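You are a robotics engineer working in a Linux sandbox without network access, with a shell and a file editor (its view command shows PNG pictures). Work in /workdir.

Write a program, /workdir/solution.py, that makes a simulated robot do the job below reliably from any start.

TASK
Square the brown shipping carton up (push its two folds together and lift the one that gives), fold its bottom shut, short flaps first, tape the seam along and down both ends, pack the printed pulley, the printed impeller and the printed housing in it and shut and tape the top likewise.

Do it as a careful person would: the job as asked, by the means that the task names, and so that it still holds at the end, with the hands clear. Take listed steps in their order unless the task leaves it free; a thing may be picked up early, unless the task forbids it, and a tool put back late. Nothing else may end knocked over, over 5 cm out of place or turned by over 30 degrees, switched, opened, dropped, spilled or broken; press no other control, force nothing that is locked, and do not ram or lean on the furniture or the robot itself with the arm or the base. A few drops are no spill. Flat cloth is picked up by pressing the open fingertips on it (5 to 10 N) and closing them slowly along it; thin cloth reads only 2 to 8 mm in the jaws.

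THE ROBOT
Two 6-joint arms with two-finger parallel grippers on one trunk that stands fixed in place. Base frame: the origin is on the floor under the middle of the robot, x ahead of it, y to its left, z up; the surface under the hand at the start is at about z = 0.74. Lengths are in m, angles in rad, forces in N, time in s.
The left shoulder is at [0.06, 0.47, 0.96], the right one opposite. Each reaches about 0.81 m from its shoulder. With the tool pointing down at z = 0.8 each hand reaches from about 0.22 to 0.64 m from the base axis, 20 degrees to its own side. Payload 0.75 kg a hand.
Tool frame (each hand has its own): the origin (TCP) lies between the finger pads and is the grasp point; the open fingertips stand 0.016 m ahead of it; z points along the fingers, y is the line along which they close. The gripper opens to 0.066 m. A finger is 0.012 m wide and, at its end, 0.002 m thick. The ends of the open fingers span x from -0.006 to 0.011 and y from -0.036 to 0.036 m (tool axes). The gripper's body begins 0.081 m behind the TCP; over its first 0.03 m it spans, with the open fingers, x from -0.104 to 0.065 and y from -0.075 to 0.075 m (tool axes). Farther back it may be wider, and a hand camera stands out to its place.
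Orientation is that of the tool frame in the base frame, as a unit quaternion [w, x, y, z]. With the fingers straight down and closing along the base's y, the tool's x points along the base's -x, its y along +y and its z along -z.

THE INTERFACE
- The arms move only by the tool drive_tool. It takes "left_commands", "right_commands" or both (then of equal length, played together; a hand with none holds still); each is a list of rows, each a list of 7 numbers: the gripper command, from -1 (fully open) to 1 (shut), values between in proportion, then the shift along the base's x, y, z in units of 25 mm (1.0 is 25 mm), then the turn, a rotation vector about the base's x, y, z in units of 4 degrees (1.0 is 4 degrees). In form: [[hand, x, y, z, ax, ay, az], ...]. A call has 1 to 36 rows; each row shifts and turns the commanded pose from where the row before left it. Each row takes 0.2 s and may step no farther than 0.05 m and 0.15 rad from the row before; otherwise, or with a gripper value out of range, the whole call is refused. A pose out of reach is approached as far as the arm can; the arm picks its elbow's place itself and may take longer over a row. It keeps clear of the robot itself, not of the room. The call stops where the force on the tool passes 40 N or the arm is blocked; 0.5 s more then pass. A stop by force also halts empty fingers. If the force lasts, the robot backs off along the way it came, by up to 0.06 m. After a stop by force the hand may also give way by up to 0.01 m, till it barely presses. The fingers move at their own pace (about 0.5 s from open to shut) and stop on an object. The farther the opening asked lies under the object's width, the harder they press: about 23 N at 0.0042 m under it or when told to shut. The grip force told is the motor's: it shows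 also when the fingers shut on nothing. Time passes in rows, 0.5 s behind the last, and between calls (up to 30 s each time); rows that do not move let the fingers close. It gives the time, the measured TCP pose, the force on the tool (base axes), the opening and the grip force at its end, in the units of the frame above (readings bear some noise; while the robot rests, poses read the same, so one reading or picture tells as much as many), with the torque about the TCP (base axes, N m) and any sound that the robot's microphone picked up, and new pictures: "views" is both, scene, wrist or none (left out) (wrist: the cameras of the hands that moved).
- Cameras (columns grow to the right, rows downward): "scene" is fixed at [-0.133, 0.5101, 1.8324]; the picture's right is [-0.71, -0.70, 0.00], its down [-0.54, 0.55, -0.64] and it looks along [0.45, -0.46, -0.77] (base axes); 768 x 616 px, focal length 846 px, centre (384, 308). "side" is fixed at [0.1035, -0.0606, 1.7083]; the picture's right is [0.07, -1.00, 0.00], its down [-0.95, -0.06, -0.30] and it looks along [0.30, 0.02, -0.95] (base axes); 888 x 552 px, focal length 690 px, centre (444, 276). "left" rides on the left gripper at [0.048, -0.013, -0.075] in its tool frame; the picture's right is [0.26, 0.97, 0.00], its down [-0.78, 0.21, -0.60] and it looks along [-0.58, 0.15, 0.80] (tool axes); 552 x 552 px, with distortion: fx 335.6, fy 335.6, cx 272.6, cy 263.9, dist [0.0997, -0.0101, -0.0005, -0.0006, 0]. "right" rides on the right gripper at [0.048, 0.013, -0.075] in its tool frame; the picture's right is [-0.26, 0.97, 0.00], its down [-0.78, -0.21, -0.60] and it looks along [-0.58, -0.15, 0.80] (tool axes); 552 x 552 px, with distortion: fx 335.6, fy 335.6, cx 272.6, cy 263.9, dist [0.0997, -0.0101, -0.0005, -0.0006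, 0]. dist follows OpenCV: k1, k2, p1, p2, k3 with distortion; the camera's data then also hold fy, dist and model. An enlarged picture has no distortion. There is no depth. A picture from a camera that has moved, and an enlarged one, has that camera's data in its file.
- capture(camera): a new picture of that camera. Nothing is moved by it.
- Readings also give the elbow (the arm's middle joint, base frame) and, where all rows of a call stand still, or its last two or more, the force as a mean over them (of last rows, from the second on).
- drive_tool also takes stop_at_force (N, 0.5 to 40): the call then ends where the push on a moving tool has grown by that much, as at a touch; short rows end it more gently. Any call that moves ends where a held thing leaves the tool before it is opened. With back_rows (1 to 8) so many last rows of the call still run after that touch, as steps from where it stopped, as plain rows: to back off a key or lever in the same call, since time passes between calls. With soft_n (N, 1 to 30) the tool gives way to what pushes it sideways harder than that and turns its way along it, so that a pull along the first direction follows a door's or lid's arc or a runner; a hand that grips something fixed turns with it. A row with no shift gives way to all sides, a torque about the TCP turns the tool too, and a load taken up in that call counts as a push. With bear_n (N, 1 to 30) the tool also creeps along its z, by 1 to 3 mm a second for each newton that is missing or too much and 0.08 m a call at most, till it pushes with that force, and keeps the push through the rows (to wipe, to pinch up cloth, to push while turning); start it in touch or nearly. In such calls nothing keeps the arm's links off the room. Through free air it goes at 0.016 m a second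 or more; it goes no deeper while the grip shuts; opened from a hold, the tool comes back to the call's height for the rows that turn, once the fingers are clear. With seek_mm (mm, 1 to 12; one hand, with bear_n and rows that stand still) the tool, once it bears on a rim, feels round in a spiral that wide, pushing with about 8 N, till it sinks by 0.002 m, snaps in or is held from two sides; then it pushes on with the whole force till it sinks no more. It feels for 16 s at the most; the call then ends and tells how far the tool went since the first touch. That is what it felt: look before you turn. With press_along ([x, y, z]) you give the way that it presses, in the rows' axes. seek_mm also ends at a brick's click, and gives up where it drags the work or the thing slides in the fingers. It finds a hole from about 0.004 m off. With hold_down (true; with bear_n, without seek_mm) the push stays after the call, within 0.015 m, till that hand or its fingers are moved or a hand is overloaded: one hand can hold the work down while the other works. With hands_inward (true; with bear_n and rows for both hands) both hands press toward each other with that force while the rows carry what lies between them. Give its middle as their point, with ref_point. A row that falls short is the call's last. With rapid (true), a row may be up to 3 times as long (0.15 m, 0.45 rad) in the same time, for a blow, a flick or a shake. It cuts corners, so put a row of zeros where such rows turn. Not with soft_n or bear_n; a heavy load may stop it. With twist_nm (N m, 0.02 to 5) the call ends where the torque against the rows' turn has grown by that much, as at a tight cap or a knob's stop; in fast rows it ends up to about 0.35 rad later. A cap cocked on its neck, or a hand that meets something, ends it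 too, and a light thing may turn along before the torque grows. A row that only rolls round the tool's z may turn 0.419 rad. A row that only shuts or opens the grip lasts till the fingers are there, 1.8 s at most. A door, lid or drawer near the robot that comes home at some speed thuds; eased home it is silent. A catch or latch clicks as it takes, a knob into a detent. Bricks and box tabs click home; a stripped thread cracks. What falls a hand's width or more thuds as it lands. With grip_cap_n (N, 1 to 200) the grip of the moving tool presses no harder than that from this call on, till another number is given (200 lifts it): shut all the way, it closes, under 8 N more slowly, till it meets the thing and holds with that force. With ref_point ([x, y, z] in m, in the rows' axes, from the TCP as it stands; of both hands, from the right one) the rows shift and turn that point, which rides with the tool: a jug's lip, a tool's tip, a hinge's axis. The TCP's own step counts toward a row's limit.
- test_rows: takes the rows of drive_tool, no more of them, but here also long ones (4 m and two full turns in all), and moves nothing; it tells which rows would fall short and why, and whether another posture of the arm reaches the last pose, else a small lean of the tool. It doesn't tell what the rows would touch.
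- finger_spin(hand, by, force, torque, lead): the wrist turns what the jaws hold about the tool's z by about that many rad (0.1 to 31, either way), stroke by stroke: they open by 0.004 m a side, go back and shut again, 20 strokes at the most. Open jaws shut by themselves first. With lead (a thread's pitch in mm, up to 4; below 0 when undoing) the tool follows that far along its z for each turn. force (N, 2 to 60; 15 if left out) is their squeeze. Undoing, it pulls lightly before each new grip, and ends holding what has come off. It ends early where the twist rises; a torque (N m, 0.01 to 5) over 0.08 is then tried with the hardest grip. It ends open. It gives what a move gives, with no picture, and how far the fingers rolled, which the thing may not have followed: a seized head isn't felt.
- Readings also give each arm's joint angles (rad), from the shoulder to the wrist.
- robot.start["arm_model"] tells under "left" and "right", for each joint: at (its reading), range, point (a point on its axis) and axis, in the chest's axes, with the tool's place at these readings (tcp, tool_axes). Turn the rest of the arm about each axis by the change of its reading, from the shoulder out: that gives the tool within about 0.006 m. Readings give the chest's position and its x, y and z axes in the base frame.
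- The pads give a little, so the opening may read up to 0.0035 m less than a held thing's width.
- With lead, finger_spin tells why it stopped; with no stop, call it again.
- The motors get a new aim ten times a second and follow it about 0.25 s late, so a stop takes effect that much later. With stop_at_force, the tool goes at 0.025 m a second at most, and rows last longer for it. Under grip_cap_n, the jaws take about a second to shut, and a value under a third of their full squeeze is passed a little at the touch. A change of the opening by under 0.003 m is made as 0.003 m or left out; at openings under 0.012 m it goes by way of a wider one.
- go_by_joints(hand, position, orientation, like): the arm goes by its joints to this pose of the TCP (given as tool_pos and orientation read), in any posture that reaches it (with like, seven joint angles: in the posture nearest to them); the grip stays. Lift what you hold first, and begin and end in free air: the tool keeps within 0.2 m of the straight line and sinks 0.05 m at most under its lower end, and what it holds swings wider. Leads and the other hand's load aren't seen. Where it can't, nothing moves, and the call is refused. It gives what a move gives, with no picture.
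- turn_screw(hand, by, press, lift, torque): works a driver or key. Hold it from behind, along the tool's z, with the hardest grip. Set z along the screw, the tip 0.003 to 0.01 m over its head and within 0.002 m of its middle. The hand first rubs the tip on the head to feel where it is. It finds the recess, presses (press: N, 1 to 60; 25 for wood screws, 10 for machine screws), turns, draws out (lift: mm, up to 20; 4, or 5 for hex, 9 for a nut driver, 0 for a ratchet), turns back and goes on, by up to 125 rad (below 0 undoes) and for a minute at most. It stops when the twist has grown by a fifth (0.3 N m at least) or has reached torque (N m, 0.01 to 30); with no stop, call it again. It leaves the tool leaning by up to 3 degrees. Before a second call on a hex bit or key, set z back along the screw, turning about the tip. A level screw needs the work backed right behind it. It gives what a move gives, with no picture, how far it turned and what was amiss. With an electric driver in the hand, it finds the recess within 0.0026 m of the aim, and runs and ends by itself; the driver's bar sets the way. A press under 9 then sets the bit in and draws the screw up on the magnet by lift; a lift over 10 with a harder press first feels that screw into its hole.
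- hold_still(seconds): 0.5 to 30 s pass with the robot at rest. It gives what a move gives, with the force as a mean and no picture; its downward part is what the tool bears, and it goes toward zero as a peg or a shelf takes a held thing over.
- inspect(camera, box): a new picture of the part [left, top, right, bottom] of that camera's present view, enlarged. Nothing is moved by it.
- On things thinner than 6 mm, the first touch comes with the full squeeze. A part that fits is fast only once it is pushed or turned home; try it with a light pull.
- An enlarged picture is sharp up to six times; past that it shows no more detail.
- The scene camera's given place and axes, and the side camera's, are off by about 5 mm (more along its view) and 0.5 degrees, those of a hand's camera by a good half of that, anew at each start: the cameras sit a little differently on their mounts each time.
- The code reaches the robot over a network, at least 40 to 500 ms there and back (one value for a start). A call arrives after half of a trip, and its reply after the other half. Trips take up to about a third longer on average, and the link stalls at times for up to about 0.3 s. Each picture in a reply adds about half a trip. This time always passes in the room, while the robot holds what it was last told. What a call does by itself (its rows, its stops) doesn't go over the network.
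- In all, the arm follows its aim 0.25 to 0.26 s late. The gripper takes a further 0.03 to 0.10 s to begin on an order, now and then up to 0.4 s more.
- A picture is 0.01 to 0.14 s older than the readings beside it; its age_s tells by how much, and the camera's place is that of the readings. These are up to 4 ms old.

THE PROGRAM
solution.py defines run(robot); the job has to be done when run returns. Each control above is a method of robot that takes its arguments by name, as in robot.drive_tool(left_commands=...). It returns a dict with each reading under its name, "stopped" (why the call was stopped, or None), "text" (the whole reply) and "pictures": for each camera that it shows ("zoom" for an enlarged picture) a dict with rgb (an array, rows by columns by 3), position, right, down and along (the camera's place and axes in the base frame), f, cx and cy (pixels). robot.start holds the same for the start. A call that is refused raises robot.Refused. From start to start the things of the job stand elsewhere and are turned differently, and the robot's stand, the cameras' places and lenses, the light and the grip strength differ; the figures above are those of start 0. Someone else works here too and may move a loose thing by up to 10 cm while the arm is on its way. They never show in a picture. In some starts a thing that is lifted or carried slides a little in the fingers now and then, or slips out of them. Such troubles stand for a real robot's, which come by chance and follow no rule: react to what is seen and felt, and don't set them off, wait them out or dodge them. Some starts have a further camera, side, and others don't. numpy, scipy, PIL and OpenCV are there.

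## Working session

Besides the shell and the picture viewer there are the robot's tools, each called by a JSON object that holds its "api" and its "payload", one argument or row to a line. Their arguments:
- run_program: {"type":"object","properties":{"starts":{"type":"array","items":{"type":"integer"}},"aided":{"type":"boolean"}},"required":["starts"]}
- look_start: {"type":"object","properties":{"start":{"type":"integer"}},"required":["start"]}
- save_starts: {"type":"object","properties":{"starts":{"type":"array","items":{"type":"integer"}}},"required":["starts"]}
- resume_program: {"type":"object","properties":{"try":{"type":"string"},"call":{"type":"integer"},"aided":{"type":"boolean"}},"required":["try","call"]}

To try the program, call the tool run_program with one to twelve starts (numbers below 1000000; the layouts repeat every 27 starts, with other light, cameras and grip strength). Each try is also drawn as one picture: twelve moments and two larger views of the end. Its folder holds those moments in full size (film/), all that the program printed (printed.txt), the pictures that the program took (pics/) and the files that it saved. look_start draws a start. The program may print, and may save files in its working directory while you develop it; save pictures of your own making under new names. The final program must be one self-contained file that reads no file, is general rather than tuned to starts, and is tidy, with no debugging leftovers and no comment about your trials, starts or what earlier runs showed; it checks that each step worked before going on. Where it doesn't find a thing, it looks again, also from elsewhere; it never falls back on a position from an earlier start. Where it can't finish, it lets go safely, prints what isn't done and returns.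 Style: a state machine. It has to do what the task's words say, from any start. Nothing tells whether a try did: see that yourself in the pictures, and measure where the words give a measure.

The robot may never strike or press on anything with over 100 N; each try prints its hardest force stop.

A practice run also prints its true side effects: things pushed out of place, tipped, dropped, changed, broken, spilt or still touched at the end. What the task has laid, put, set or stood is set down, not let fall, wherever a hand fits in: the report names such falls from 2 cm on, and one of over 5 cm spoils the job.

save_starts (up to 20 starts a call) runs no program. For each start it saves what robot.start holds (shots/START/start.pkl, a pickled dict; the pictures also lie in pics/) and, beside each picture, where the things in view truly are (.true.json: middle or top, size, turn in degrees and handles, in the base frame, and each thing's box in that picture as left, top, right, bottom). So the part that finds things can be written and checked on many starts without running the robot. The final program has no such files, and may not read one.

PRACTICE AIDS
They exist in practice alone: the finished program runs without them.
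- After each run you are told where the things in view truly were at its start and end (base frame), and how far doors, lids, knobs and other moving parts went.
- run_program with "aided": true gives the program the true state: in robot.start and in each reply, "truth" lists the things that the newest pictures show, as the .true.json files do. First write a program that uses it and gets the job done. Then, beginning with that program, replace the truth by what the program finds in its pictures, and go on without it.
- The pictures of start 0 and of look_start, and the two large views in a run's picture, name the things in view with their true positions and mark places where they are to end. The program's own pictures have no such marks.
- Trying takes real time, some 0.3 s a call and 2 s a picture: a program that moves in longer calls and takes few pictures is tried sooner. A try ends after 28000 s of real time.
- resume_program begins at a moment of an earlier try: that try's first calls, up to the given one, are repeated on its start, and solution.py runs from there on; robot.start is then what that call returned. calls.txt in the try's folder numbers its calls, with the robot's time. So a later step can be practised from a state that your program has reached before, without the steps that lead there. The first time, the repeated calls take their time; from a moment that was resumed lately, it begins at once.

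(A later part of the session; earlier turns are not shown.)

```bash
cd /workdir; cat src/40_carton.py src/50_sight.py src/60_ground.py
```

```text
# ------------------------------------------------------------------ carton

LONG, WIDE, FLAP, CARD, TAPE = 0.22, 0.15, 0.075, 0.0035, 0.048
WALLS = ("front", "left", "back", "right")
SHORT_WALLS, LONG_WALLS = ("left", "right"), ("front", "back")
CREASE = {"front": 0.0513, "back": 0.0513, "left": 0.0475, "right": 0.0475}  # from a wall's middle to its flaps
TOP, BOTTOM = 1, -1


class Carton:
    """The carton's place and shape. Its x runs to the left wall, y to the back wall and z to the top flaps.

    It rests with one end up (TOP or BOTTOM), or lies with a wall down. The angle between the front and the left
    wall is its square; a flap's angle is 0 in line with its wall and 90 when shut. Both are in degrees.
    """

    def __init__(self, rest, place, yaw, square=90.0, flaps=None, taped=()):
        self.rest, self.yaw, self.square, self.taped = rest, yaw, square, taped
        self.flaps = {key: 90.0 if key[1] in taped else (flaps or {}).get(key, 0.0)
                      for key in itertools.product(WALLS, (TOP, BOTTOM))}
        if rest in WALLS:
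            middle, along, out, _ = self.wall(rest)
            R, height = np.array([along, np.cross(-out, along), -out]), middle @ out + CARD / 2
        else:
            R = np.diag([1.0, rest, rest])
            height = max(CREASE[wall] + max(FLAP * math.cos(rad(self.flaps[wall, -rest])), CARD / 2) for wall in WALLS)
        self.pose = Pose(vec(place[0], place[1], TABLE + height), turn(EZ * yaw) @ R)

    def but(self, **changes):
        """A copy with some things changed."""
        flaps = {**self.flaps, **changes.pop("flaps", {})}
        kept = {"rest": self.rest, "place": self.pose.p, "yaw": self.yaw, "square": self.square, "taped": self.taped}
        return Carton(**{**kept, **changes}, flaps=flaps)

    def moved(self, motion):
        """The carton as it comes to rest after this motion."""
        pose = motion @ self.pose
        downs = {**{wall: self.wall(wall)[2] for wall in WALLS}, TOP: -EZ, BOTTOM: EZ}
        rest = min(downs, key=lambda key: pose.R[2] @ downs[key])
        along = pose.R @ (self.wall(rest)[1] if rest in WALLS else EX)
        return self.but(rest=rest, place=pose.p, yaw=bearing(along))

    def wall(self, name):
        """A wall's middle, its level direction and its outward normal in the carton's axes, and its length."""
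        slant = vec(-math.cos(rad(self.square)), math.sin(rad(self.square)), 0)
        sign = 1 if name in ("front", "left") else -1
        if name in LONG_WALLS:
            middle, along, length = -sign * slant * WIDE / 2, sign * EX, LONG
        else:
            middle, along, length = sign * EX * LONG / 2, sign * slant, WIDE
        out = vec(along[1], -along[0], 0)
        return middle + out * CARD / 2, along, out, length

    def hinge(self, name):
        """The middle of the crease of a wall's upper flap, and the wall's outward normal."""
        middle, _, out, _ = self.wall(name)
        return self.pose @ (middle + EZ * self.rest * CREASE[name]), self.pose.R @ out

    def facing(self, walls):
        """Which of two opposite walls faces which hand."""
        return dict(zip(HANDS, sorted(walls, key=lambda wall: -self.pose.R[1] @ self.wall(wall)[2])))

    def upper(self, walls):
        """The angles of these walls' upper flaps."""
        return [self.flaps[wall, self.rest] for wall in walls]

    def panels(self):
        """The corners of the walls and flaps: for each wall the wall itself, its top flap and its bottom flap."""
        quads = []
        for name in WALLS:
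            middle, along, out, length = self.wall(name)
            side, rise = along * (length + CARD) / 2, EZ * CREASE[name]
            quads.append([middle - side - rise, middle + side - rise, middle + side + rise, middle - side + rise])
            for end in (TOP, BOTTOM):
                angle, root, side = rad(self.flaps[name, end]), middle + rise * end, along * (length / 2 - 0.003)
                reach = (EZ * end * math.cos(angle) - out * math.sin(angle)) * FLAP
                quads.append([root - side, root + side, root + side + reach, root - side + reach])
        return self.pose @ np.array(quads)

    def edges(self):
        """The lines that show on the carton and its tape, as pairs of points, and how clearly each does."""
        quads, weights = self.panels(), np.ones((len(WALLS), 3, 4))
        weights[:, 0] = 0, 1, 0, 0
        weights[:, 1:, 0] = [[min(abs(self.flaps[wall, end]) / 40, 1) for end in (TOP, BOTTOM)] for wall in WALLS]
        weights[:, 1:, 2] = [end not in self.taped for end in (TOP, BOTTOM)]
        lines, weights = list(np.stack([quads, np.roll(quads, -1, 1)], 2).reshape(-1, 2, 3)), list(weights.ravel())
        x, z = LONG / 2 + 2 * CARD, CREASE["front"] + CARD
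        for end, y in itertools.product(self.taped, (-TAPE / 2, TAPE / 2)):
            run = self.pose @ np.array([[-x, y, 0], [-x, y, z * end], [x, y, z * end], [x, y, 0]])
            lines += list(zip(run, run[1:]))
            weights += [1, 1.5, 1]
        return np.array(lines), np.array(weights)

    def apart(self, other):
        """The farthest that a corner of the walls lies from its like."""
        return float(np.linalg.norm(self.panels()[::3] - other.panels()[::3], axis=-1).max())


# ------------------------------------------------------------------- sight


def cylinder(u, v, radius, low, high):
    ring = np.linspace(0, 2 * math.pi, 20, endpoint=False)
    return np.array([[u + radius * math.cos(t), v + radius * math.sin(t), z] for z in (low, high) for t in ring])


# A shape gives, for each colour, convex solids in the thing's own axes, with the origin on its underside.
PARTS = {"pulley": {"red": [cylinder(0, 0, 0.026, 0, 0.02), cylinder(0, 0, 0.01, 0, 0.03)]},
         "impeller": {"navy": [cylinder(0, 0, 0.0265, 0, 0.024)]},
         "housing": {"yellow": [block((-0.03, 0.03), (-0.02, 0.02), (0, 0.034)),
                                block((-0.038, 0.038), (-0.022, 0.022), (0, 0.003))]}}
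ON_EDGE = Pose(vec(0, 0.013, 0.026), turn(EX * math.pi / 2))
TAPE_RUN = np.array([[u, v, z] for u, v in ((0.081, 0.0376), (0.1318, -0.0574), (0.138, -0.063)) for z in (0.004, 0.053)])
HANDLE = block((-0.153, -0.033), (-0.0285, -0.0085), (0.014, 0.044))
GUN = {"orange": [cylinder(0.0355, 0.009, 0.054, 0.004, 0.053), TAPE_RUN],
       "blue": [cylinder(0.0355, 0.009, 0.037, 0.05, 0.054), HANDLE]}
GUN_FRAME = block((-0.045, 0.155), (-0.063, 0.0), (0, 0.055))
WORKTOP = Map(0.005, (0.14, 0.72), (-0.8, 0.66))


def placed(x, y, yaw, z=TABLE):
    return Pose(vec(x, y, z), turn(EZ * yaw))


def solids_of(shape, pose):
    return [pose @ solid for solids in shape.values() for solid in solids]


def climb(score, values, steps, halvings=4):
    """Seeks the highest score near the given values, one value at a time and in ever smaller steps."""
    values = np.array(values, float)
    best = score(values)
    for k in range(halvings + 1):
        before = -math.inf
        while best > before:
            before = best
            for step in np.concatenate([np.diag(steps), -np.diag(steps)]) / 2 ** k:
                while (trial := score(values + step)) > best + 1e-6:
                    values, best = values + step, trial
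    return best, values


def cover(views, shape, pose):
    """The evidence under a shape's outlines."""
    total = 0.0
    for view in views:
        for colour, solids in shape.items():
            window, mask = view.outline([pose @ solid for solid in solids])
            total += float((view.evidence(colour)[window] * mask).sum())
    return total


def likeness(views, shape, pose):
    """From 0 to 1: how well the two best views show the shape's colours inside its outlines and not around them."""
    marks = []
    for view in views:
        inside = around = area = 0.0
        for colour, solids in shape.items():
            halo = 1 + int(0.012 * view.focal[0] / norm(pose.p - view.pose.p))
            window, mask = view.outline([pose @ solid for solid in solids], halo)
            seen = view.mask(colour)[window]
            inside += (seen * mask).sum()
            around += (seen * (cv2.dilate(mask, box_kernel(2 * halo + 1)) - mask)).sum()
            area += mask.sum()
        marks.append((inside - around) / (area + 60))
    return float(np.mean(sorted(marks)[-2:]))


def spots(views, colour, z, radius, count, grid=WORKTOP, free=1.0):
    """The places where the views, laid over each other at that height, show most of a colour."""
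    points = grid.at(z)
    votes = sum(view.sample(view.evidence(colour), points) for view in views) * free - (1 - free) * len(views)
    votes = cv2.GaussianBlur(votes, (0, 0), 0.5 * radius / grid.cell)
    found = []
    for _ in range(count):
        found.append(grid.xy[np.unravel_index(votes.argmax(), votes.shape)])
        votes[np.linalg.norm(grid.xy - found[-1], axis=-1) < 2.5 * radius] = -1e3
    return found


def around(place, reach):
    return Map(0.005, (place[0] - reach, place[0] + reach), (place[1] - reach, place[1] + reach))


def fit_shape(views, shape, places, yaws, z=TABLE):
    """The best pose of a shape that lies at one of the places, and its likeness."""
    fits = []
    for place in places:
        def score(values):
            return cover(views, shape, placed(*values, z))

        start = max((climb(score, [*place[:2], yaw], [0.008, 0.008, 0], 0) for yaw in yaws), key=lambda fit: fit[0])
        pose = placed(*climb(score, start[1], [0.004, 0.004, 0.16 if len(yaws) > 1 else 0], 3)[1], z)
        fits.append((pose, likeness(views, shape, pose)))
    return max(fits, key=lambda fit: fit[1])


def find_part(views, name, heights, grid=WORKTOP, z=TABLE):
    """A part's pose, with its y along the line on which to grip it, and whether any line will do; or None.

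    It is not sought where something else stands on the map of heights.
    """
    shape, yaws = PARTS[name], np.radians([0, 30, 60, 90, 120, 150])
    (colour, solids), = shape.items()
    free = cv2.erode((heights <= TABLE).astype(np.float32), box_kernel(3))
    places = spots(views, colour, z + 0.018, 0.025, 6 if grid is WORKTOP else 2, grid, free[WORKTOP.index(grid.xy)])
    pose, mark = fit_shape(views, shape, places, yaws if name == "housing" else [0], z)
    if name != "housing" and mark < 0.75:
        edge, edge_mark = fit_shape(views, {colour: [ON_EDGE @ solid for solid in solids]}, places, yaws, z)
        if edge_mark > max(mark + 0.1, 0.5) and free[WORKTOP.index(edge.p)]:
            return edge, False
    return (pose, name != "housing") if mark > 0.4 and free[WORKTOP.index(pose.p)] else None


def is_gone(views, shape, pose):
    """Whether a view shows bare table where the shape should be."""
    outlines = [(view, *view.outline(solids_of(shape, pose))) for view in views]
    return any((view.mask("table") * view.clear())[window][mask > 0].sum() > 0.5 * mask.sum() + 30 for view, window, mask in outlines)


def find_gun(views, grid=WORKTOP):
    """The pose of the tape gun as it lies on the table, or None."""
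    hub = vec(0.0355, 0.009, 0)
    shape = {colour: [solid - hub for solid in solids] for colour, solids in GUN.items()}
    places = spots(views, "blue", TABLE + 0.053, 0.04, 4, grid)
    pose, mark = fit_shape(views, shape, places, np.radians(np.arange(0, 360, 15)))
    return pose - pose.R @ hub if mark > 0.3 and likeness(views, {"blue": shape["blue"]}, pose) > 0.3 else None


def handle_is_at(views, gun):
    """Whether close views show the gun's handle within a finger's width of its place."""
    pose, mark = fit_shape(views, {"blue": [Pose(np.zeros(3), gun.R) @ HANDLE]}, [gun.p], [0])
    return mark > 0.2 and norm((pose.p - gun.p) @ gun.R * (0.55, 1, 0)) < 0.014


EDGE_STEPS = (np.arange(10) + 0.5) / 10


def carton_score(views, carton, edges=True):
    """How well the carton's outline covers brown, and how well its edges lie on edges of the pictures."""
    quads = carton.panels()
    total = cover(views, {"brown": quads}, Pose(np.zeros(3), np.eye(3)))
    if not edges:
        return total
    lines, weights = carton.edges()
    first, last = lines[:, 0], lines[:, 1]
    points = first[:, None] + (last - first)[:, None] * EDGE_STEPS[:, None]
    origin, u, v = quads[:, 0], quads[:, 1] - quads[:, 0], quads[:, 3] - quads[:, 0]
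    dual = np.linalg.inv(np.stack([u, v, np.cross(u, v)], -1))
    local = np.einsum("qij,esqj->esqi", dual, points[:, :, None] - origin)
    for view in views:
        eye = np.einsum("qij,qj->qi", dual, view.pose.p - origin)
        share = local[..., 2] / (local[..., 2] - eye[:, 2] + 1e-12)
        hit = local[..., :2] + share[..., None] * (eye[:, :2] - local[..., :2])
        hidden = ((share > 0.004) & (share < 1) & (np.abs(hit - 0.5) < 0.49).all(-1)).any(-1)
        dx, dy = (view.pixel(last) - view.pixel(first)).T[..., None]
        length = np.hypot(dx, dy) + 1e-6
        xx, xy, yy = np.moveaxis(view.sample(view.slopes(), points), -1, 0)
        across = np.sqrt(np.maximum(xx * dy * dy - 2 * xy * dx * dy + yy * dx * dx, 0)) / length
        marks = (np.tanh(across / 0.04) - 0.3) * (~hidden & (xx > 0)) * np.minimum(length, 500)
        total += 0.8 * float(weights @ marks.sum(-1))
    return total


def fit_carton(views, carton, walls=WALLS, squares=True, edges=True):
    """Fits the carton's place, its square and the upper flaps of these walls, starting from the one given."""
    keys = [(wall, carton.rest) for wall in walls if carton.rest not in WALLS + carton.taped]
    keys = [key for key in keys if key[0] in LONG_WALLS or min(carton.upper(LONG_WALLS)) < 30]

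    def build(values):
        return carton.but(place=values[:2], yaw=values[2], square=float(np.clip(values[3], 2, 135)),
                          flaps=dict(zip(keys, values[4:])))

    def rough(values):
        return carton_score(views, build(values), False)

    def fine(values):
        return carton_score(views, build(values)) - 15 * np.minimum(np.abs(values - start)[4:], 40).sum()

    start = values = vec(*carton.pose.p[:2], carton.yaw, carton.square, *(carton.flaps[key] for key in keys))
    steps = vec(0.004, 0.004, 0.04, 4 * squares, *[4] * len(keys))
    best, values = climb(rough, values, steps * (np.arange(len(steps)) < 4) * 4, 2)
    for _ in range((1 + bool(keys)) * edges):
        for i in range(4, len(values)):
            trials = [np.where(np.arange(len(values)) == i, angle, values) for angle in range(-75, 126, 3)]
            values = max(trials + [values], key=fine)
        best, values = climb(fine, values, steps, 3)
    return best, build(values)


def carton_likeness(views, carton):
    return likeness(views, {"brown": list(carton.panels() - carton.pose.p)}, Pose(carton.pose.p, np.eye(3)))


def best_carton(views, guesses, keep, walls=WALLS, squares=True):
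    """The guesses are fitted by their outlines, and the best of them by their edges too."""
    rough = sorted((fit_carton(views, guess, (), squares, False) for guess in guesses), key=lambda fit: -fit[0])
    kept = []
    for _, carton in rough:
        if len(kept) < keep and all(carton.rest != other.rest or carton.apart(other) > 0.01 for other in kept):
            kept.append(carton)
    return max((fit_carton(views, carton, walls, squares) for carton in kept), key=lambda fit: fit[0])


def find_flat_carton(views):
    guesses = [Carton("front", place, rad(yaw), 2) for place in spots(views, "brown", TABLE + 0.01, 0.12, 2)
               for yaw in (30, 90, 150)]
    carton = best_carton(views, guesses, 1, squares=False)[1]
    fits = [fit_carton(views, carton.but(yaw=carton.yaw + flip), squares=False) for flip in (0, math.pi)]
    carton = max(fits, key=lambda fit: fit[0])[1]
    return carton if carton_likeness(views, carton) > 0.6 else None


def find_carton(views, guesses, anyhow):
    """The carton, if it is much like one of the guesses (the likeliest first); with anyhow, also if it is not."""
    place, = spots(views, "brown", guesses[0].pose.p[2], 0.1, 1, around(guesses[0].pose.p, 0.25))
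    fits = [best_carton(views, [guess, guess.but(place=place)], 1) for guess in guesses]
    score, carton = max(fits, key=lambda fit: fit[0] * (1.02 if fit is fits[0] else 1))
    if anyhow or carton.square > 20 and carton.apart(guesses[0]) > 0.04:
        turns = [Pose(np.zeros(3), turn(EZ * rad(yaw)) @ turn(axis * math.pi / 2)) for yaw in (0, 45, 90, 135)
                 for axis in (0 * EX, EX, -EX, EY, -EY, 2 * EX)]
        others = [guesses[0].moved(motion).but(place=place) for motion in turns]
        other_score, other = best_carton(views, others + [others[0].but(square=20)], 5)
        carton = other if other_score > 1.03 * score else carton
    return carton if carton_likeness(views, carton) > (0.6 if anyhow else 0.78) else None


def follow_carton(views, carton):
    """The carton's present place, its shape being known."""
    place, = spots(views, "brown", carton.pose.p[2], 0.1, 1, around(carton.pose.p, 0.15))
    return best_carton(views, [carton, carton.but(place=place)], 2, (), False)[1]


def gun_hold(dip, u=-0.052, w=0.024):
    """The hand's pose in the gun's axes."""
    return Pose(vec(u, -0.0185, w), axes(slanted(EX, dip), y=-EY))


SEATED = gun_hold(42, -0.052, 0.022)  # the end of the handle rests against the hand


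def fit_hold(views, tool):
    """How the gun sits in the hand: it can swing between the pads and slide along them."""
    def score(values):
        return cover(views, GUN, tool @ gun_hold(*values).inverse()) - 8 * (((values - usual) / spread) ** 2).sum()

    usual, spread = vec(43, -0.052, 0.023), vec(5, 0.003, 0.002)
    return gun_hold(*climb(score, usual, spread, 3)[1])


# ------------------------------------------------------------------ ground

HAND_BODY = np.concatenate(hand_solids(0.066))
STAND_EDGE, STAND_TOP = 0.165, 0.85  # the robot's own platform
BARE = np.where(WORKTOP.xy[..., 0] < STAND_EDGE, STAND_TOP, TABLE)
GRIP_HEIGHT = 0.022  # of the grasp point over a part's underside


def stamp(heights, solids):
    """A height map with these solids standing on it."""
    heights = heights.copy()
    for solid in solids:
        mask = np.zeros(heights.shape, np.uint8)
        cv2.fillConvexPoly(mask, cv2.convexHull(np.stack(WORKTOP.index(solid)[::-1], -1).astype(np.int32)), 1)
        heights[mask > 0] = np.maximum(heights[mask > 0], solid[:, 2].max())
    return heights


def clearance(heights, points):
    """How far, up to 6 cm, the points stay from all that stands on a height map."""
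    near = (heights > TABLE) & (np.linalg.norm(WORKTOP.xy - points[:, :2].mean(0), axis=-1) < 0.3)
    near &= heights > points[:, 2].min() - 0.06
    aside = cdist(points[:, :2], WORKTOP.xy[near])
    return float(np.hypot(aside, np.maximum(points[:, 2:] - heights[near], 0)).min(initial=0.06))


def bare_table(views, z=TABLE):
    """The places of the worktop's map that the views, laid over each other at that height, show as table."""
    green = sum(view.sample(view.mask("table"), WORKTOP.at(z)) > 0.9 for view in views)
    seen = green > 0.22 * sum(view.sample(np.ones_like(view.mask("table")), WORKTOP.at(z)) for view in views)
    return cv2.morphologyEx(seen.astype(np.uint8), cv2.MORPH_CLOSE, box_kernel(3)) > 0


def table_edge(views):
    x, y = WORKTOP.xy[:, 0, 0], WORKTOP.xy[0, :, 1]
    gap = bare_table(views)[:, np.abs(y) < 0.55].mean(1) < 0.3
    return float(x[gap & (x < 0.35)].max(initial=STAND_EDGE)) + WORKTOP.cell


class Ground:
    """The heights of what stands on the table and is no part of the job, and the depth of the free room."""

    def __init__(self, views, edge, known):
        x, y = np.moveaxis(WORKTOP.xy, -1, 0)
        table = bare_table(views)
        job = cv2.dilate((stamp(np.zeros(x.shape), known) > 0).astype(np.uint8), box_kernel(9)) > 0
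        end = y[0, np.argmax(table.mean(0) > 0.1)]
        taken = ~table & ~job & (x > max(edge, 0.25) + 0.03) & (y > end + 0.03)
        taken = cv2.morphologyEx(taken.astype(np.uint8), cv2.MORPH_OPEN, box_kernel(3)) > 0
        behind = np.maximum.accumulate(taken, axis=0)
        slope = behind * 0.03 + 1.5 * WORKTOP.cell * np.cumsum(behind, axis=0)
        self.heights = np.maximum(TABLE + np.where(bare_table(views, TABLE + 0.05), 0.04 * taken, slope), BARE)
        self.depth = float(x[taken & (y > -0.12) & (y < 0.12)].min(initial=0.72))


def grips(hand, part, any_line, dips, skew=0):
    """The poses in which a hand can take a part that stands so, or set it down so."""
    angles = range(0, 360, 15) if any_line else {skew, -skew, 180 + skew, 180 - skew}
    poses = (Pose(part.p + EZ * GRIP_HEIGHT, leaning(part.R @ heading(rad(angle)), dip)) for dip in dips for angle in angles)
    return [pose for pose in poses if ease(hand, [pose + EZ * 0.09, pose]) > 0.03]


def roomiest(hand, poses, heights):
    """Of some poses the one with room for the hand, an easy posture and steep fingers; or None."""
    def worth(pose):
        room = min(clearance(heights, pose @ HAND_BODY), 0.02)
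        return 100 * room + 2 * min(ease(hand, [pose]), 0.2) - pose.R[2, 2] - 0.05 * abs(inverse(hand, pose)[5])

    return max(poses, key=worth, default=None)
```

```bash
cd /workdir; sed -n 1,470p src/70_job.py
```

```text
# --------------------------------------------------------------------- job

NO_PUSH = {hand: np.zeros(3) for hand in HANDS}
GAPS = {"pulley": (0.02, 0.058), "impeller": (0.02, 0.058), "housing": (0.028, 0.054), "gun": (0.016, 0.028)}
SLOTS = {"pulley": (-0.027, -0.036), "housing": (0.027, -0.032), "impeller": (-0.008, 0.036)}  # along and across
FLOOR = TABLE + 2 * CARD
ROLLER, TEETH, ROLLER_RADIUS = vec(0.142, -0.051, 0.028), vec(0.1295, -0.0255, 0.028), 0.012
AT_WALL = LONG / 2 + CARD + ROLLER_RADIUS  # from the carton's middle to the roller on an end wall
NEAR_LEAN = 56
GUN_WEIGHT, GUN_MIDDLE = 3.5, vec(0.02, -0.005, 0.025)
GRIP_FIRM, GRIP_STIFFNESS = 0.22, 3.7  # beyond this torque the gun turns about the fingers' length, by N m a rad
GUN_ALOFT = Pose(vec(0.4, -0.42, 1.04), axes(-EZ, x=-EY))
SHUT_ANGLE = 68  # long flaps that are let go spring back farther than this
MOST_VISITS = 9


def flap_axes(out, angle):
    """Along a flap from its crease, and the normal of its outer face."""
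    c, s = math.cos(rad(angle)), math.sin(rad(angle))
    return EZ * c - out * s, out * c + EZ * s


def stations(first, last, step):
    return np.linspace(first, last, max(math.ceil(abs(last - first) / step), 1) + 1)


class Job:
    """The state machine. A state is a method that gives the name of the next state, or None to choose anew."""

    def __init__(self, robot):
        self.robot, self.arms = robot, Arms(robot, self.crowding)
        self.fixed = [name for name in robot.start["pictures"] if name not in HANDS]
        self.errors, self.lookout = {}, {hand: [forward(hand, PARK)] for hand in HANDS}
        self.carton = self.expected = self.ground = self.gun = self.home = self.hold = self.seam = None
        self.edge, self.middle, self.shelf, self.drift = 0.0, 0.39, 0.36, np.zeros(3)
        self.parts, self.held, self.packed, self.visits = {}, {}, set(), Counter()

    def run(self, state="calibrate"):
        while state != "done":
            self.visits[state, len(self.taped)] += 1
            if state != "choose" and self.visits[state, len(self.taped)] > MOST_VISITS or self.visits["trouble"] > 25:
                return self.give_up(state)
            try:
                state = getattr(self, state)() or "choose"
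            except (Trouble, self.robot.Refused) as trouble:
                print("%s: %s" % (state, trouble))
                self.visits["trouble"] += 1
                self.back_off()
                state = "choose" if self.ground else state

    @property
    def taped(self):
        return self.carton.taped if self.carton else ()

    @property
    def end(self):
        """The end of the carton that is to be shut next."""
        return TOP if BOTTOM in self.taped else BOTTOM

    def choose(self):
        """Looks at the carton and picks the step that its state calls for."""
        if "gun" in self.held.values() or self.gun.apart(self.home)[0] > 0.025:
            return "return_gun"
        self.see_carton()
        carton = self.carton
        if TOP in self.taped:
            return "finish"
        if self.in_the_way():
            return "clear"
        if carton.rest in LONG_WALLS and carton.square < 60:
            return "lay" if carton.square < 10 and self.lies_amiss() else "square_up"
        if carton.rest != self.end:
            return "roll"
        if self.stands_amiss():
            return "roll" if min(carton.upper(LONG_WALLS)) > 30 and abs(self.misfit()[0]) < 0.7 else "turn"
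        if self.to_pack():
            return "spread" if max(carton.upper(LONG_WALLS)) > -35 else "pack"
        return "fold_short" if min(carton.upper(SHORT_WALLS)) < 78 else "fold_long"

    def finish(self):
        self.arms.swing({hand: PARK for hand in HANDS})
        print("The carton is packed and taped shut.")
        return "done"

    def give_up(self, state):
        try:
            if self.held.get("right") == "gun":
                self.return_gun()
            for hand in list(self.held):
                self.put_aside(hand)
            self.arms.swing({hand: PARK for hand in HANDS})
        except (Trouble, self.robot.Refused) as trouble:
            print("Letting go: %s" % trouble)
        steps = {"taping the bottom": BOTTOM in self.taped, **{"packing the " + name: name in self.packed for name in PARTS},
                 "taping the top": TOP in self.taped}
        print("Stuck at %s. Not done: %s." % (state, ", ".join(step for step, done in steps.items() if not done)))

    def back_off(self):
        """After trouble: lets go of the carton, notes what is still in the hands and lifts them clear."""
        arms = self.arms
        for hand in sorted(HANDS, key=lambda hand: hand not in self.held):
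            if not self.holds(hand):
                self.held.pop(hand, None)
                arms.load[hand], arms.contact[hand] = (0.0, np.zeros(3)), EZ * TIP
            back = arms.pose(hand) - arms.pose(hand).R[:, 2] * 0.03
            high = back + EZ * np.clip(1.0 - back.p[2], 0, 0.15)
            moves = [lambda: arms.press({hand: np.zeros(3)}),
                     lambda: hand in self.held or arms.set_grip({hand: opening(arms.gap(hand) + 0.015)}, grip_cap_n=200),
                     lambda: arms.move({hand: back}, step=0.015), lambda: arms.move({hand: high}, step=0.025),
                     lambda: arms.anchor(hand, arms.aim[hand])]
            for move in moves:
                try:
                    move()
                except (Trouble, self.robot.Refused):
                    continue

    # ---- looking

    def pictures(self, hands=HANDS, fixed=True):
        names = [*hands, *self.fixed * fixed]
        views = [View(name, self.robot.capture(camera=name)["pictures"][name], self.arms, self.edge) for name in names]
        return [view.correct(self.arms.zero, self.errors) for view in views]

    def withdraw(self, hands=HANDS, choice=0):
        """The hands go up to where they look at the middle of the table."""
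        self.arms.grip.update({hand: OPEN for hand in hands if hand not in self.held})
        self.arms.swing({hand: self.lookout[hand][choice % len(self.lookout[hand])] for hand in hands})

    def peer(self, hand, target, choice=0, fixed=True):
        """Pictures of a place on the table with the hand's camera over it."""
        poses = [peering(hand, vec(*target[:2], TABLE), azimuth, dip, 0.4) for dip in (69, 55) for azimuth in range(0, 360, 45)]
        poses = [pose for pose in poses if ease(hand, [pose]) > 0.1 and pose.p[1] * SIDE[hand] > 0.05]
        if poses:
            poses.sort(key=lambda pose: np.abs(inverse(hand, pose)[3:] - PARK[3:]).sum())
            self.arms.grip[hand] = OPEN
            self.arms.swing({hand: poses[choice % len(poses)]})
        return self.pictures([hand], fixed)

    def sweep(self, hands=HANDS, choice=0):
        """Pictures of the table from above, half by half."""
        views = []
        for hand in hands:
            for y in (0.1, 0.3, 0.5):
                views += self.peer(hand, vec(0.42, y * SIDE[hand]), choice, False)
            self.withdraw([hand])
        return views + self.pictures(hands)

    def calibrate(self):
        arms, views = self.arms, []
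        shift = np.radians([3, -2, 2, 8, -5, 15]) * (self.visits["calibrate", 0] - 1)
        for k in range(len(SURVEY)):
            arms.swing({"left": SURVEY[k - 3] + shift, "right": SURVEY[k] + shift}, rest=1, views="wrist")
            views += [View(hand, arms.reading["pictures"][hand], arms) for hand in HANDS]
        arms.swing({hand: PARK for hand in HANDS})
        for hand in HANDS:
            arms.anchor(hand, PARK)
        views += self.pictures(())
        calibration = Calibration(views)
        if not calibration.run():
            raise Trouble("the cameras' pictures of the table do not agree")
        self.errors, self.edge = calibration.errors, table_edge(views)
        cameras = [view.pose.p for view in views[-len(self.fixed):]]
        for hand in HANDS:
            arms.set_zero(hand, calibration.zero[hand])
            self.lookout[hand] = lookouts(hand, vec(self.middle, 0, 0.82), cameras)
        return "survey"

    def survey(self):
        """Finds all things and the free room, and settles where the work is done."""
        views = self.pictures(()) + self.sweep(choice=self.visits["survey", 0] - 1)
        self.gun = self.home = find_gun(views)
        self.carton = find_flat_carton(views)
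        self.parts = {name: self.gun and self.spot(views, name) for name in PARTS}
        for name, found in {"tape gun": self.gun, "carton": self.carton, **self.parts}.items():
            if found is None:
                raise Trouble("the %s is not seen" % name)
        self.ground = Ground(views, self.edge, self.solids())
        self.middle = float(np.clip(self.ground.depth - 0.19, 0.375, 0.395))
        self.shelf = max(0.34, self.flat_place()[1] + 0.375)

    def see_carton(self):
        for choice in range(3):
            self.withdraw(choice=3 * choice)
            views = self.pictures()
            carton = find_carton(views, [guess for guess in (self.expected, self.carton) if guess], choice > 0)
            if carton:
                self.carton, self.expected = carton, None
                for name in set(PARTS) - self.packed - set(self.held.values()):
                    was = self.parts[name][0]
                    if is_gone(views, PARTS[name], was):
                        self.parts[name] = self.spot(views, name, around(was.p, 0.13)) or self.parts[name]
                return
        raise Trouble("the carton is not seen")

    def confirm_carton(self):
        """With the hands about to touch it, makes sure that the carton is still where it was seen."""
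        carton = follow_carton(self.pictures(()), self.carton)
        if carton.apart(self.carton) > 0.012:
            self.carton = carton
            raise Trouble("the carton has been moved")

    def solids(self, but=None):
        solids = [] if but == "carton" else list(self.carton.panels())
        solids += [] if but == "gun" else solids_of(GUN, self.gun) + [self.gun @ GUN_FRAME]
        for name in set(PARTS) - self.packed - {but}:
            solids += solids_of(PARTS[name], self.parts[name][0])
        return solids

    def heights(self, but=None):
        return stamp(self.ground.heights, self.solids(but))

    def crowding(self, hand):
        """A measure of how near a pose brings the hand and its load to things, and to the other hand at its pose."""
        heights = self.heights(self.held.get(hand)) if self.ground else BARE
        heights = stamp(heights, self.expected.panels() if self.expected else [])
        body = HAND_BODY
        if self.held.get(hand) == "gun":
            body = np.concatenate([body, self.hold.inverse() @ GUN_FRAME])

        def measure(pose, other):
            points = pose @ body
            room = min(clearance(heights, points), points[:, 2].min() - TABLE, cdist(points, other @ HAND_BODY).min() - 0.025)
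            return max(0.035 - room, 0)

        return measure

    def alone(self, hand, goal):
        """One hand swings to its goal while the other gets out of the way."""
        self.arms.swing({hand: goal, OTHER[hand]: PARK})

    # ---- the parts

    def spot(self, views, name, grid=WORKTOP):
        """Finds a part on the table, away from the tape gun and from all that is no part of the job."""
        gun = solids_of(GUN, self.gun) + [self.gun @ GUN_FRAME]
        return find_part(views, name, stamp(self.ground.heights if self.ground else BARE, gun), grid)

    def holds(self, hand):
        low, high = GAPS.get(self.held.get(hand), (1, 0))
        return low < self.arms.gap(hand) < high

    def check_hold(self, hand):
        if not self.holds(hand):
            raise Trouble("the %s is not in the %s hand" % (self.held[hand], hand))

    def in_the_way(self):
        if self.to_pack():
            names = [name for name in self.to_pack() if not self.packing_grips(name)]
        else:
            names = [name for name in set(PARTS) - self.packed if self.parts[name][0].p[1] < self.shelf - 0.02]
        return list(self.held.values()) or sorted(names, key=lambda name: -self.parts[name][0].p[1])

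    def to_pack(self):
        return [name for name in PARTS if name not in self.packed] if self.end == self.carton.rest == TOP else []

    def packing_grips(self, name):
        return grips("left", *self.parts[name], [70])

    def seek_part(self, name):
        """Looks for a part that is not where it was: in the carton, then all over the table."""
        if self.to_pack() and self.is_inside(name):
            return self.packed.add(name)
        self.withdraw()
        for choice in range(2):
            found = self.spot(self.sweep(choice=choice), name)
            if found:
                self.parts[name] = found
                return None
        raise Trouble("the %s is not seen" % name)

    def pick(self, hand, name, choices):
        """Takes a part by the best of the grips that choices() gives. Gives the part's pose in the hand, or None."""
        arms = self.arms
        arms.grip[hand] = OPEN
        for _ in range(4):
            grip = roomiest(hand, choices(), self.heights(name))
            if grip is None:
                return None
            self.alone(hand, grip + EZ * 0.09)
            arms.move({hand: grip + EZ * 0.05})
            was = self.parts[name][0]
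            found = self.spot(self.pictures([hand]), name, around(was.p, 0.12))
            if found is None:
                arms.move({hand: grip + EZ * 0.12})
                return self.seek_part(name)
            self.parts[name] = found
            if norm(found[0].p - was.p) < 0.015 and (near := sorted(choices(), key=lambda pose: pose.apart(grip)[1])):
                if near[0].apart(grip)[1] < 0.3:
                    return self.close_on(hand, name, near[0])
            arms.move({hand: grip + EZ * 0.09})
        raise Trouble("the %s keeps moving" % name)

    def close_on(self, hand, name, grip):
        arms = self.arms
        arms.move({hand: grip + EZ * 0.035})
        arms.settle([hand])
        arms.move({hand: grip}, step=0.012)
        if arms.miss(hand)[2] > 0.004 and arms.reading[hand + "_ft_force"][2] > 15:
            raise Trouble("the fingers came down on something")
        arms.settle([hand], 0.004, 1)
        self.held[hand] = name
        arms.set_grip({hand: SHUT})
        self.check_hold(hand)
        self.hold = Pose(grip.p - EZ * GRIP_HEIGHT, placed(0, 0, bearing(np.cross(grip.R[:, 1], EZ))).R).inverse() @ grip
        arms.move({hand: grip + EZ * 0.08}, step=0.025)
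        self.check_hold(hand)
        return self.hold

    def release(self, hand, width=0.066):
        self.check_hold(hand)
        self.arms.set_grip({hand: opening(width)})
        return self.held.pop(hand)

    def put_aside(self, hand):
        """Sets the held part down: the left hand out of the carton's way, the right hand in the left's reach."""
        arms, name = self.arms, self.held[hand]
        heights = self.heights(name)
        wish = vec(0.35, self.shelf) if hand == "left" else vec(0.4, 0.1)
        room = cv2.distanceTransform((heights <= TABLE).astype(np.uint8), cv2.DIST_L2, 5) * WORKTOP.cell
        x, y = np.moveaxis(WORKTOP.xy, -1, 0)
        cost = np.linalg.norm(WORKTOP.xy - wish, axis=-1) + 10 * np.maximum(0.062 - room, 0)
        cost[(x < self.edge + 0.045) | (y < (self.shelf if hand == "left" else -0.02))] = math.inf
        for k in np.argsort(cost, axis=None)[:600:3]:
            parts = [placed(x.flat[k], y.flat[k], rad(angle)) for angle in range(0, 360, 15)]
            if name == "housing":
                parts = [part for part in parts if abs(part.R[1, 0]) > 0.9]
            parts = [part for part in parts if grips("left", part, False, [70]) and
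                     ease(hand, [part @ self.hold + EZ * 0.08, part @ self.hold]) > 0.05]
            if parts:
                break
        else:
            raise Trouble("there is no room for the %s" % name)
        put = roomiest(hand, [part @ self.hold for part in parts], heights)
        arms.swing({hand: put + EZ * 0.08})
        arms.move({hand: put + EZ * 0.02})
        arms.move({hand: put + EZ * 0.001}, step=0.008)
        self.release(hand)
        self.parts[name] = put @ self.hold.inverse(), name != "housing"
        arms.move({hand: put + EZ * 0.09}, step=0.03)
        self.parts[name] = self.spot(self.pictures([hand]), name, around(put.p, 0.08)) or self.parts[name]

    def clear(self):
        """Takes the parts out of the way of the carton and the hands."""
        for hand in list(self.held):
            self.put_aside(hand)
        for name in self.in_the_way():
            def choices(hand):
                tries = (grips(hand, *self.parts[name], (90, 80, 70, 60, 50), skew) for skew in (0, 15, 30))
                return next(filter(None, tries), [])

            hand = "left" if choices("left") else "right"
            if self.pick(hand, name, lambda: choices(hand)) is None:
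                break
            self.put_aside(hand)
            if hand == "right":
                break

    def is_inside(self, name):
        """Looks down into the carton for a part."""
        self.arms.grip["left"] = OPEN
        for azimuth in (-90, -45):
            self.arms.swing({"left": peering("left", level(self.carton.pose.p) + EZ * FLOOR, azimuth, 74, 0.36)})
            if find_part(self.pictures(["left"], False), name, BARE, around(self.carton.pose.p, 0.07), FLOOR):
                return True
        return False

    def pack(self):
        """Lowers one part into the carton, the hand leaning so that its body passes between the flaps."""
        arms, name = self.arms, self.to_pack()[0]
        if self.pick("left", name, lambda: self.packing_grips(name)) is None:
            return
        along, across = SLOTS[name]
        _, left = self.carton.hinge(self.carton.facing(LONG_WALLS)["left"])
        middle = Pose(level(self.carton.pose.p) + left * across + EZ * (FLOOR + GRIP_HEIGHT + 0.003),
                      leaning(left * np.sign(across), 70))
        slot = middle + np.cross(left, EZ) * along
        arms.shift({"left": EZ * 0.13})
        arms.swing({"left": middle + EZ * 0.21})
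        self.confirm_carton()
        arms.move({"left": middle + EZ * 0.11}, step=0.03)
        arms.settle(["left"])
        arms.follow({"left": [middle + EZ * 0.055, slot + EZ * 0.04, slot]}, step=0.012)
        if arms.miss("left")[2] > 0.01:
            raise Trouble("the %s does not go down into the carton" % name)
        self.release("left", arms.gap("left") + 0.01)
        arms.follow({"left": [slot + EZ * 0.04, middle + EZ * 0.055, middle + EZ * 0.21]}, step=0.025)
        if not self.is_inside(name):
            raise Trouble("the %s is not seen in the carton" % name)
        self.packed.add(name)

    # ---- erecting the carton

    def flat_place(self):
        """Where the flat carton's middle has to lie for the right hand to find room beside the tape gun."""
        gun = max(solid[:, 1].max() for solid in solids_of(GUN, self.gun))
        return vec(self.middle, max(-0.1, gun + 0.14 + (LONG + WIDE) / 2), 0)

    def lies_amiss(self):
        return norm(level(self.carton.pose.p) - self.flat_place()) > 0.025 or abs(wrap(self.carton.yaw - math.pi / 2)) > 0.14

    def lay(self):
        """Slides the flat carton under the fingertips until its folds face the hands."""
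        arms, carton = self.arms, self.carton
        centre = level(carton.pose.p) + EZ * (TABLE + 0.018)
        angle, shift = np.clip(wrap(math.pi / 2 - carton.yaw), -0.8, 0.8), self.flat_place() - level(centre)

        def easiest(hand, offset, angle, shift):
            point = centre + heading(carton.yaw) * offset
            tools = [tip_at(point, leaning(heading(rad(azimuth)), dip))
                     for azimuth in -SIDE[hand] * np.arange(0, 121, 15) for dip in (80, 67, 54)]
            paths = [[tool.about(centre, EZ * angle * t) + shift * t for t in np.linspace(0, 1, 9)] for tool in tools]
            return max(paths, key=lambda path: min(ease(hand, [path[0] + EZ * 0.06] + path), 0.2) - 0.02 * SIDE[hand] * path[0].R[1, 2])

        def plans():
            yield {hand: easiest(hand, 0.11 * SIDE[hand], angle, shift) for hand in HANDS}
            room = self.ground.depth - 0.02 - carton.panels()[..., 0].max()
            for share, hand in itertools.product((1, 0.6, 0.3), HANDS):
                yield {hand: easiest(hand, 0, 0, np.minimum(shift, (room, 1, 1)) * share)}

        paths = next((plan for plan in plans() if min(map(ease, plan, plan.values())) > 0.1), None)
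        if paths is None:
            raise Trouble("the flat carton is out of reach")
        arms.swing({hand: paths[hand][0] + EZ * 0.06 if hand in paths else PARK for hand in HANDS})
        self.confirm_carton()
        arms.move({hand: path[0] + EZ * 0.015 for hand, path in paths.items()})
        arms.move({hand: path[0] for hand, path in paths.items()}, step=0.006)
        felt = arms.bear_down({hand: 6 + 4 / len(paths) for hand in paths})
        self.expected, *_ = (carton.moved(path[-1] @ path[0].inverse()) for path in paths.values())
        arms.follow({hand: [pose + felt[hand] for pose in path] for hand, path in paths.items()}, step=0.015, twist=0.06)
        arms.press({hand: np.zeros(3) for hand in paths})
        arms.shift({hand: EZ * 0.07 for hand in paths}, step=0.025)

    def square_up(self):
        """Pushes the two folds together, lifts the right one, and folds the walls past square so that they stay."""
        arms, carton = self.arms, self.carton
        way = heading(carton.yaw)
        foot = level(carton.panels()[3 * WALLS.index(carton.rest)].mean(0)) - way * LONG / 2 + EZ * TABLE
        squeeze = 16 + 2 * min(self.visits["square_up", 0] - 1, 3)

        def folds(angle, gap=0.0):
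            lean, lift = rad(min(angle, 82)), rad(max(angle - 82, 0))
            return (foot + way * (LONG * math.cos(lift) + CARD + gap) + EZ * (0.0013 + LONG * math.sin(lift)),
                    foot - way * ((WIDE + 0.003) * math.cos(lean) + gap) + EZ * (0.0018 + (WIDE + 0.003) * math.sin(lean)))

        def tools(angle, gap=0.0, rise=0.0):
            left, right = folds(angle, gap)
            thin = axes(slanted(-way, np.interp(angle, [82, 100], [47, 20])), x=-EX)
            broad = leaning(way, np.interp(angle, [15, 85, 135], [55, 40, 25]))
            return {"left": tip_at(left + felt["left"] + EZ * rise, thin),
                    "right": tip_at(right + felt["right"] + EZ * rise, broad, (-0.006, 0, 0))}

        def fold(first, last, force, step=4):
            across = unit(np.subtract(*folds(last))) * force
            arms.follow({hand: [tools(angle)[hand] for angle in stations(first, last, step)[1:]] for hand in HANDS},
                        push={"left": -across if last > 82 else -way * min(force, 9) - EZ * 12, "right": across})

        start, felt = 2 if carton.square < 10 else carton.square, {hand: np.zeros(3) for hand in HANDS}
        arms.swing(tools(start, 0.012, 0.08))
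        self.confirm_carton()
        arms.set_grip({"left": SHUT})
        arms.move(tools(start, 0.012, 0.012), step=0.025)
        arms.settle(HANDS)
        arms.move(tools(start, 0.012), step=0.004)
        grounded = HANDS if start == 2 else ["left"]
        felt.update(arms.bear_down({hand: 10 for hand in grounded}))
        arms.move(tools(start, 0.012, 0.0015), push=NO_PUSH)
        arms.move(tools(start, -0.003, 0.0015), step=0.004)
        arms.move({**tools(start, -0.003), "right": tools(start)["right"]},
                  push={"left": -EZ * 14, "right": -EZ * 6 * (start == 2)})
        if start == 2:
```

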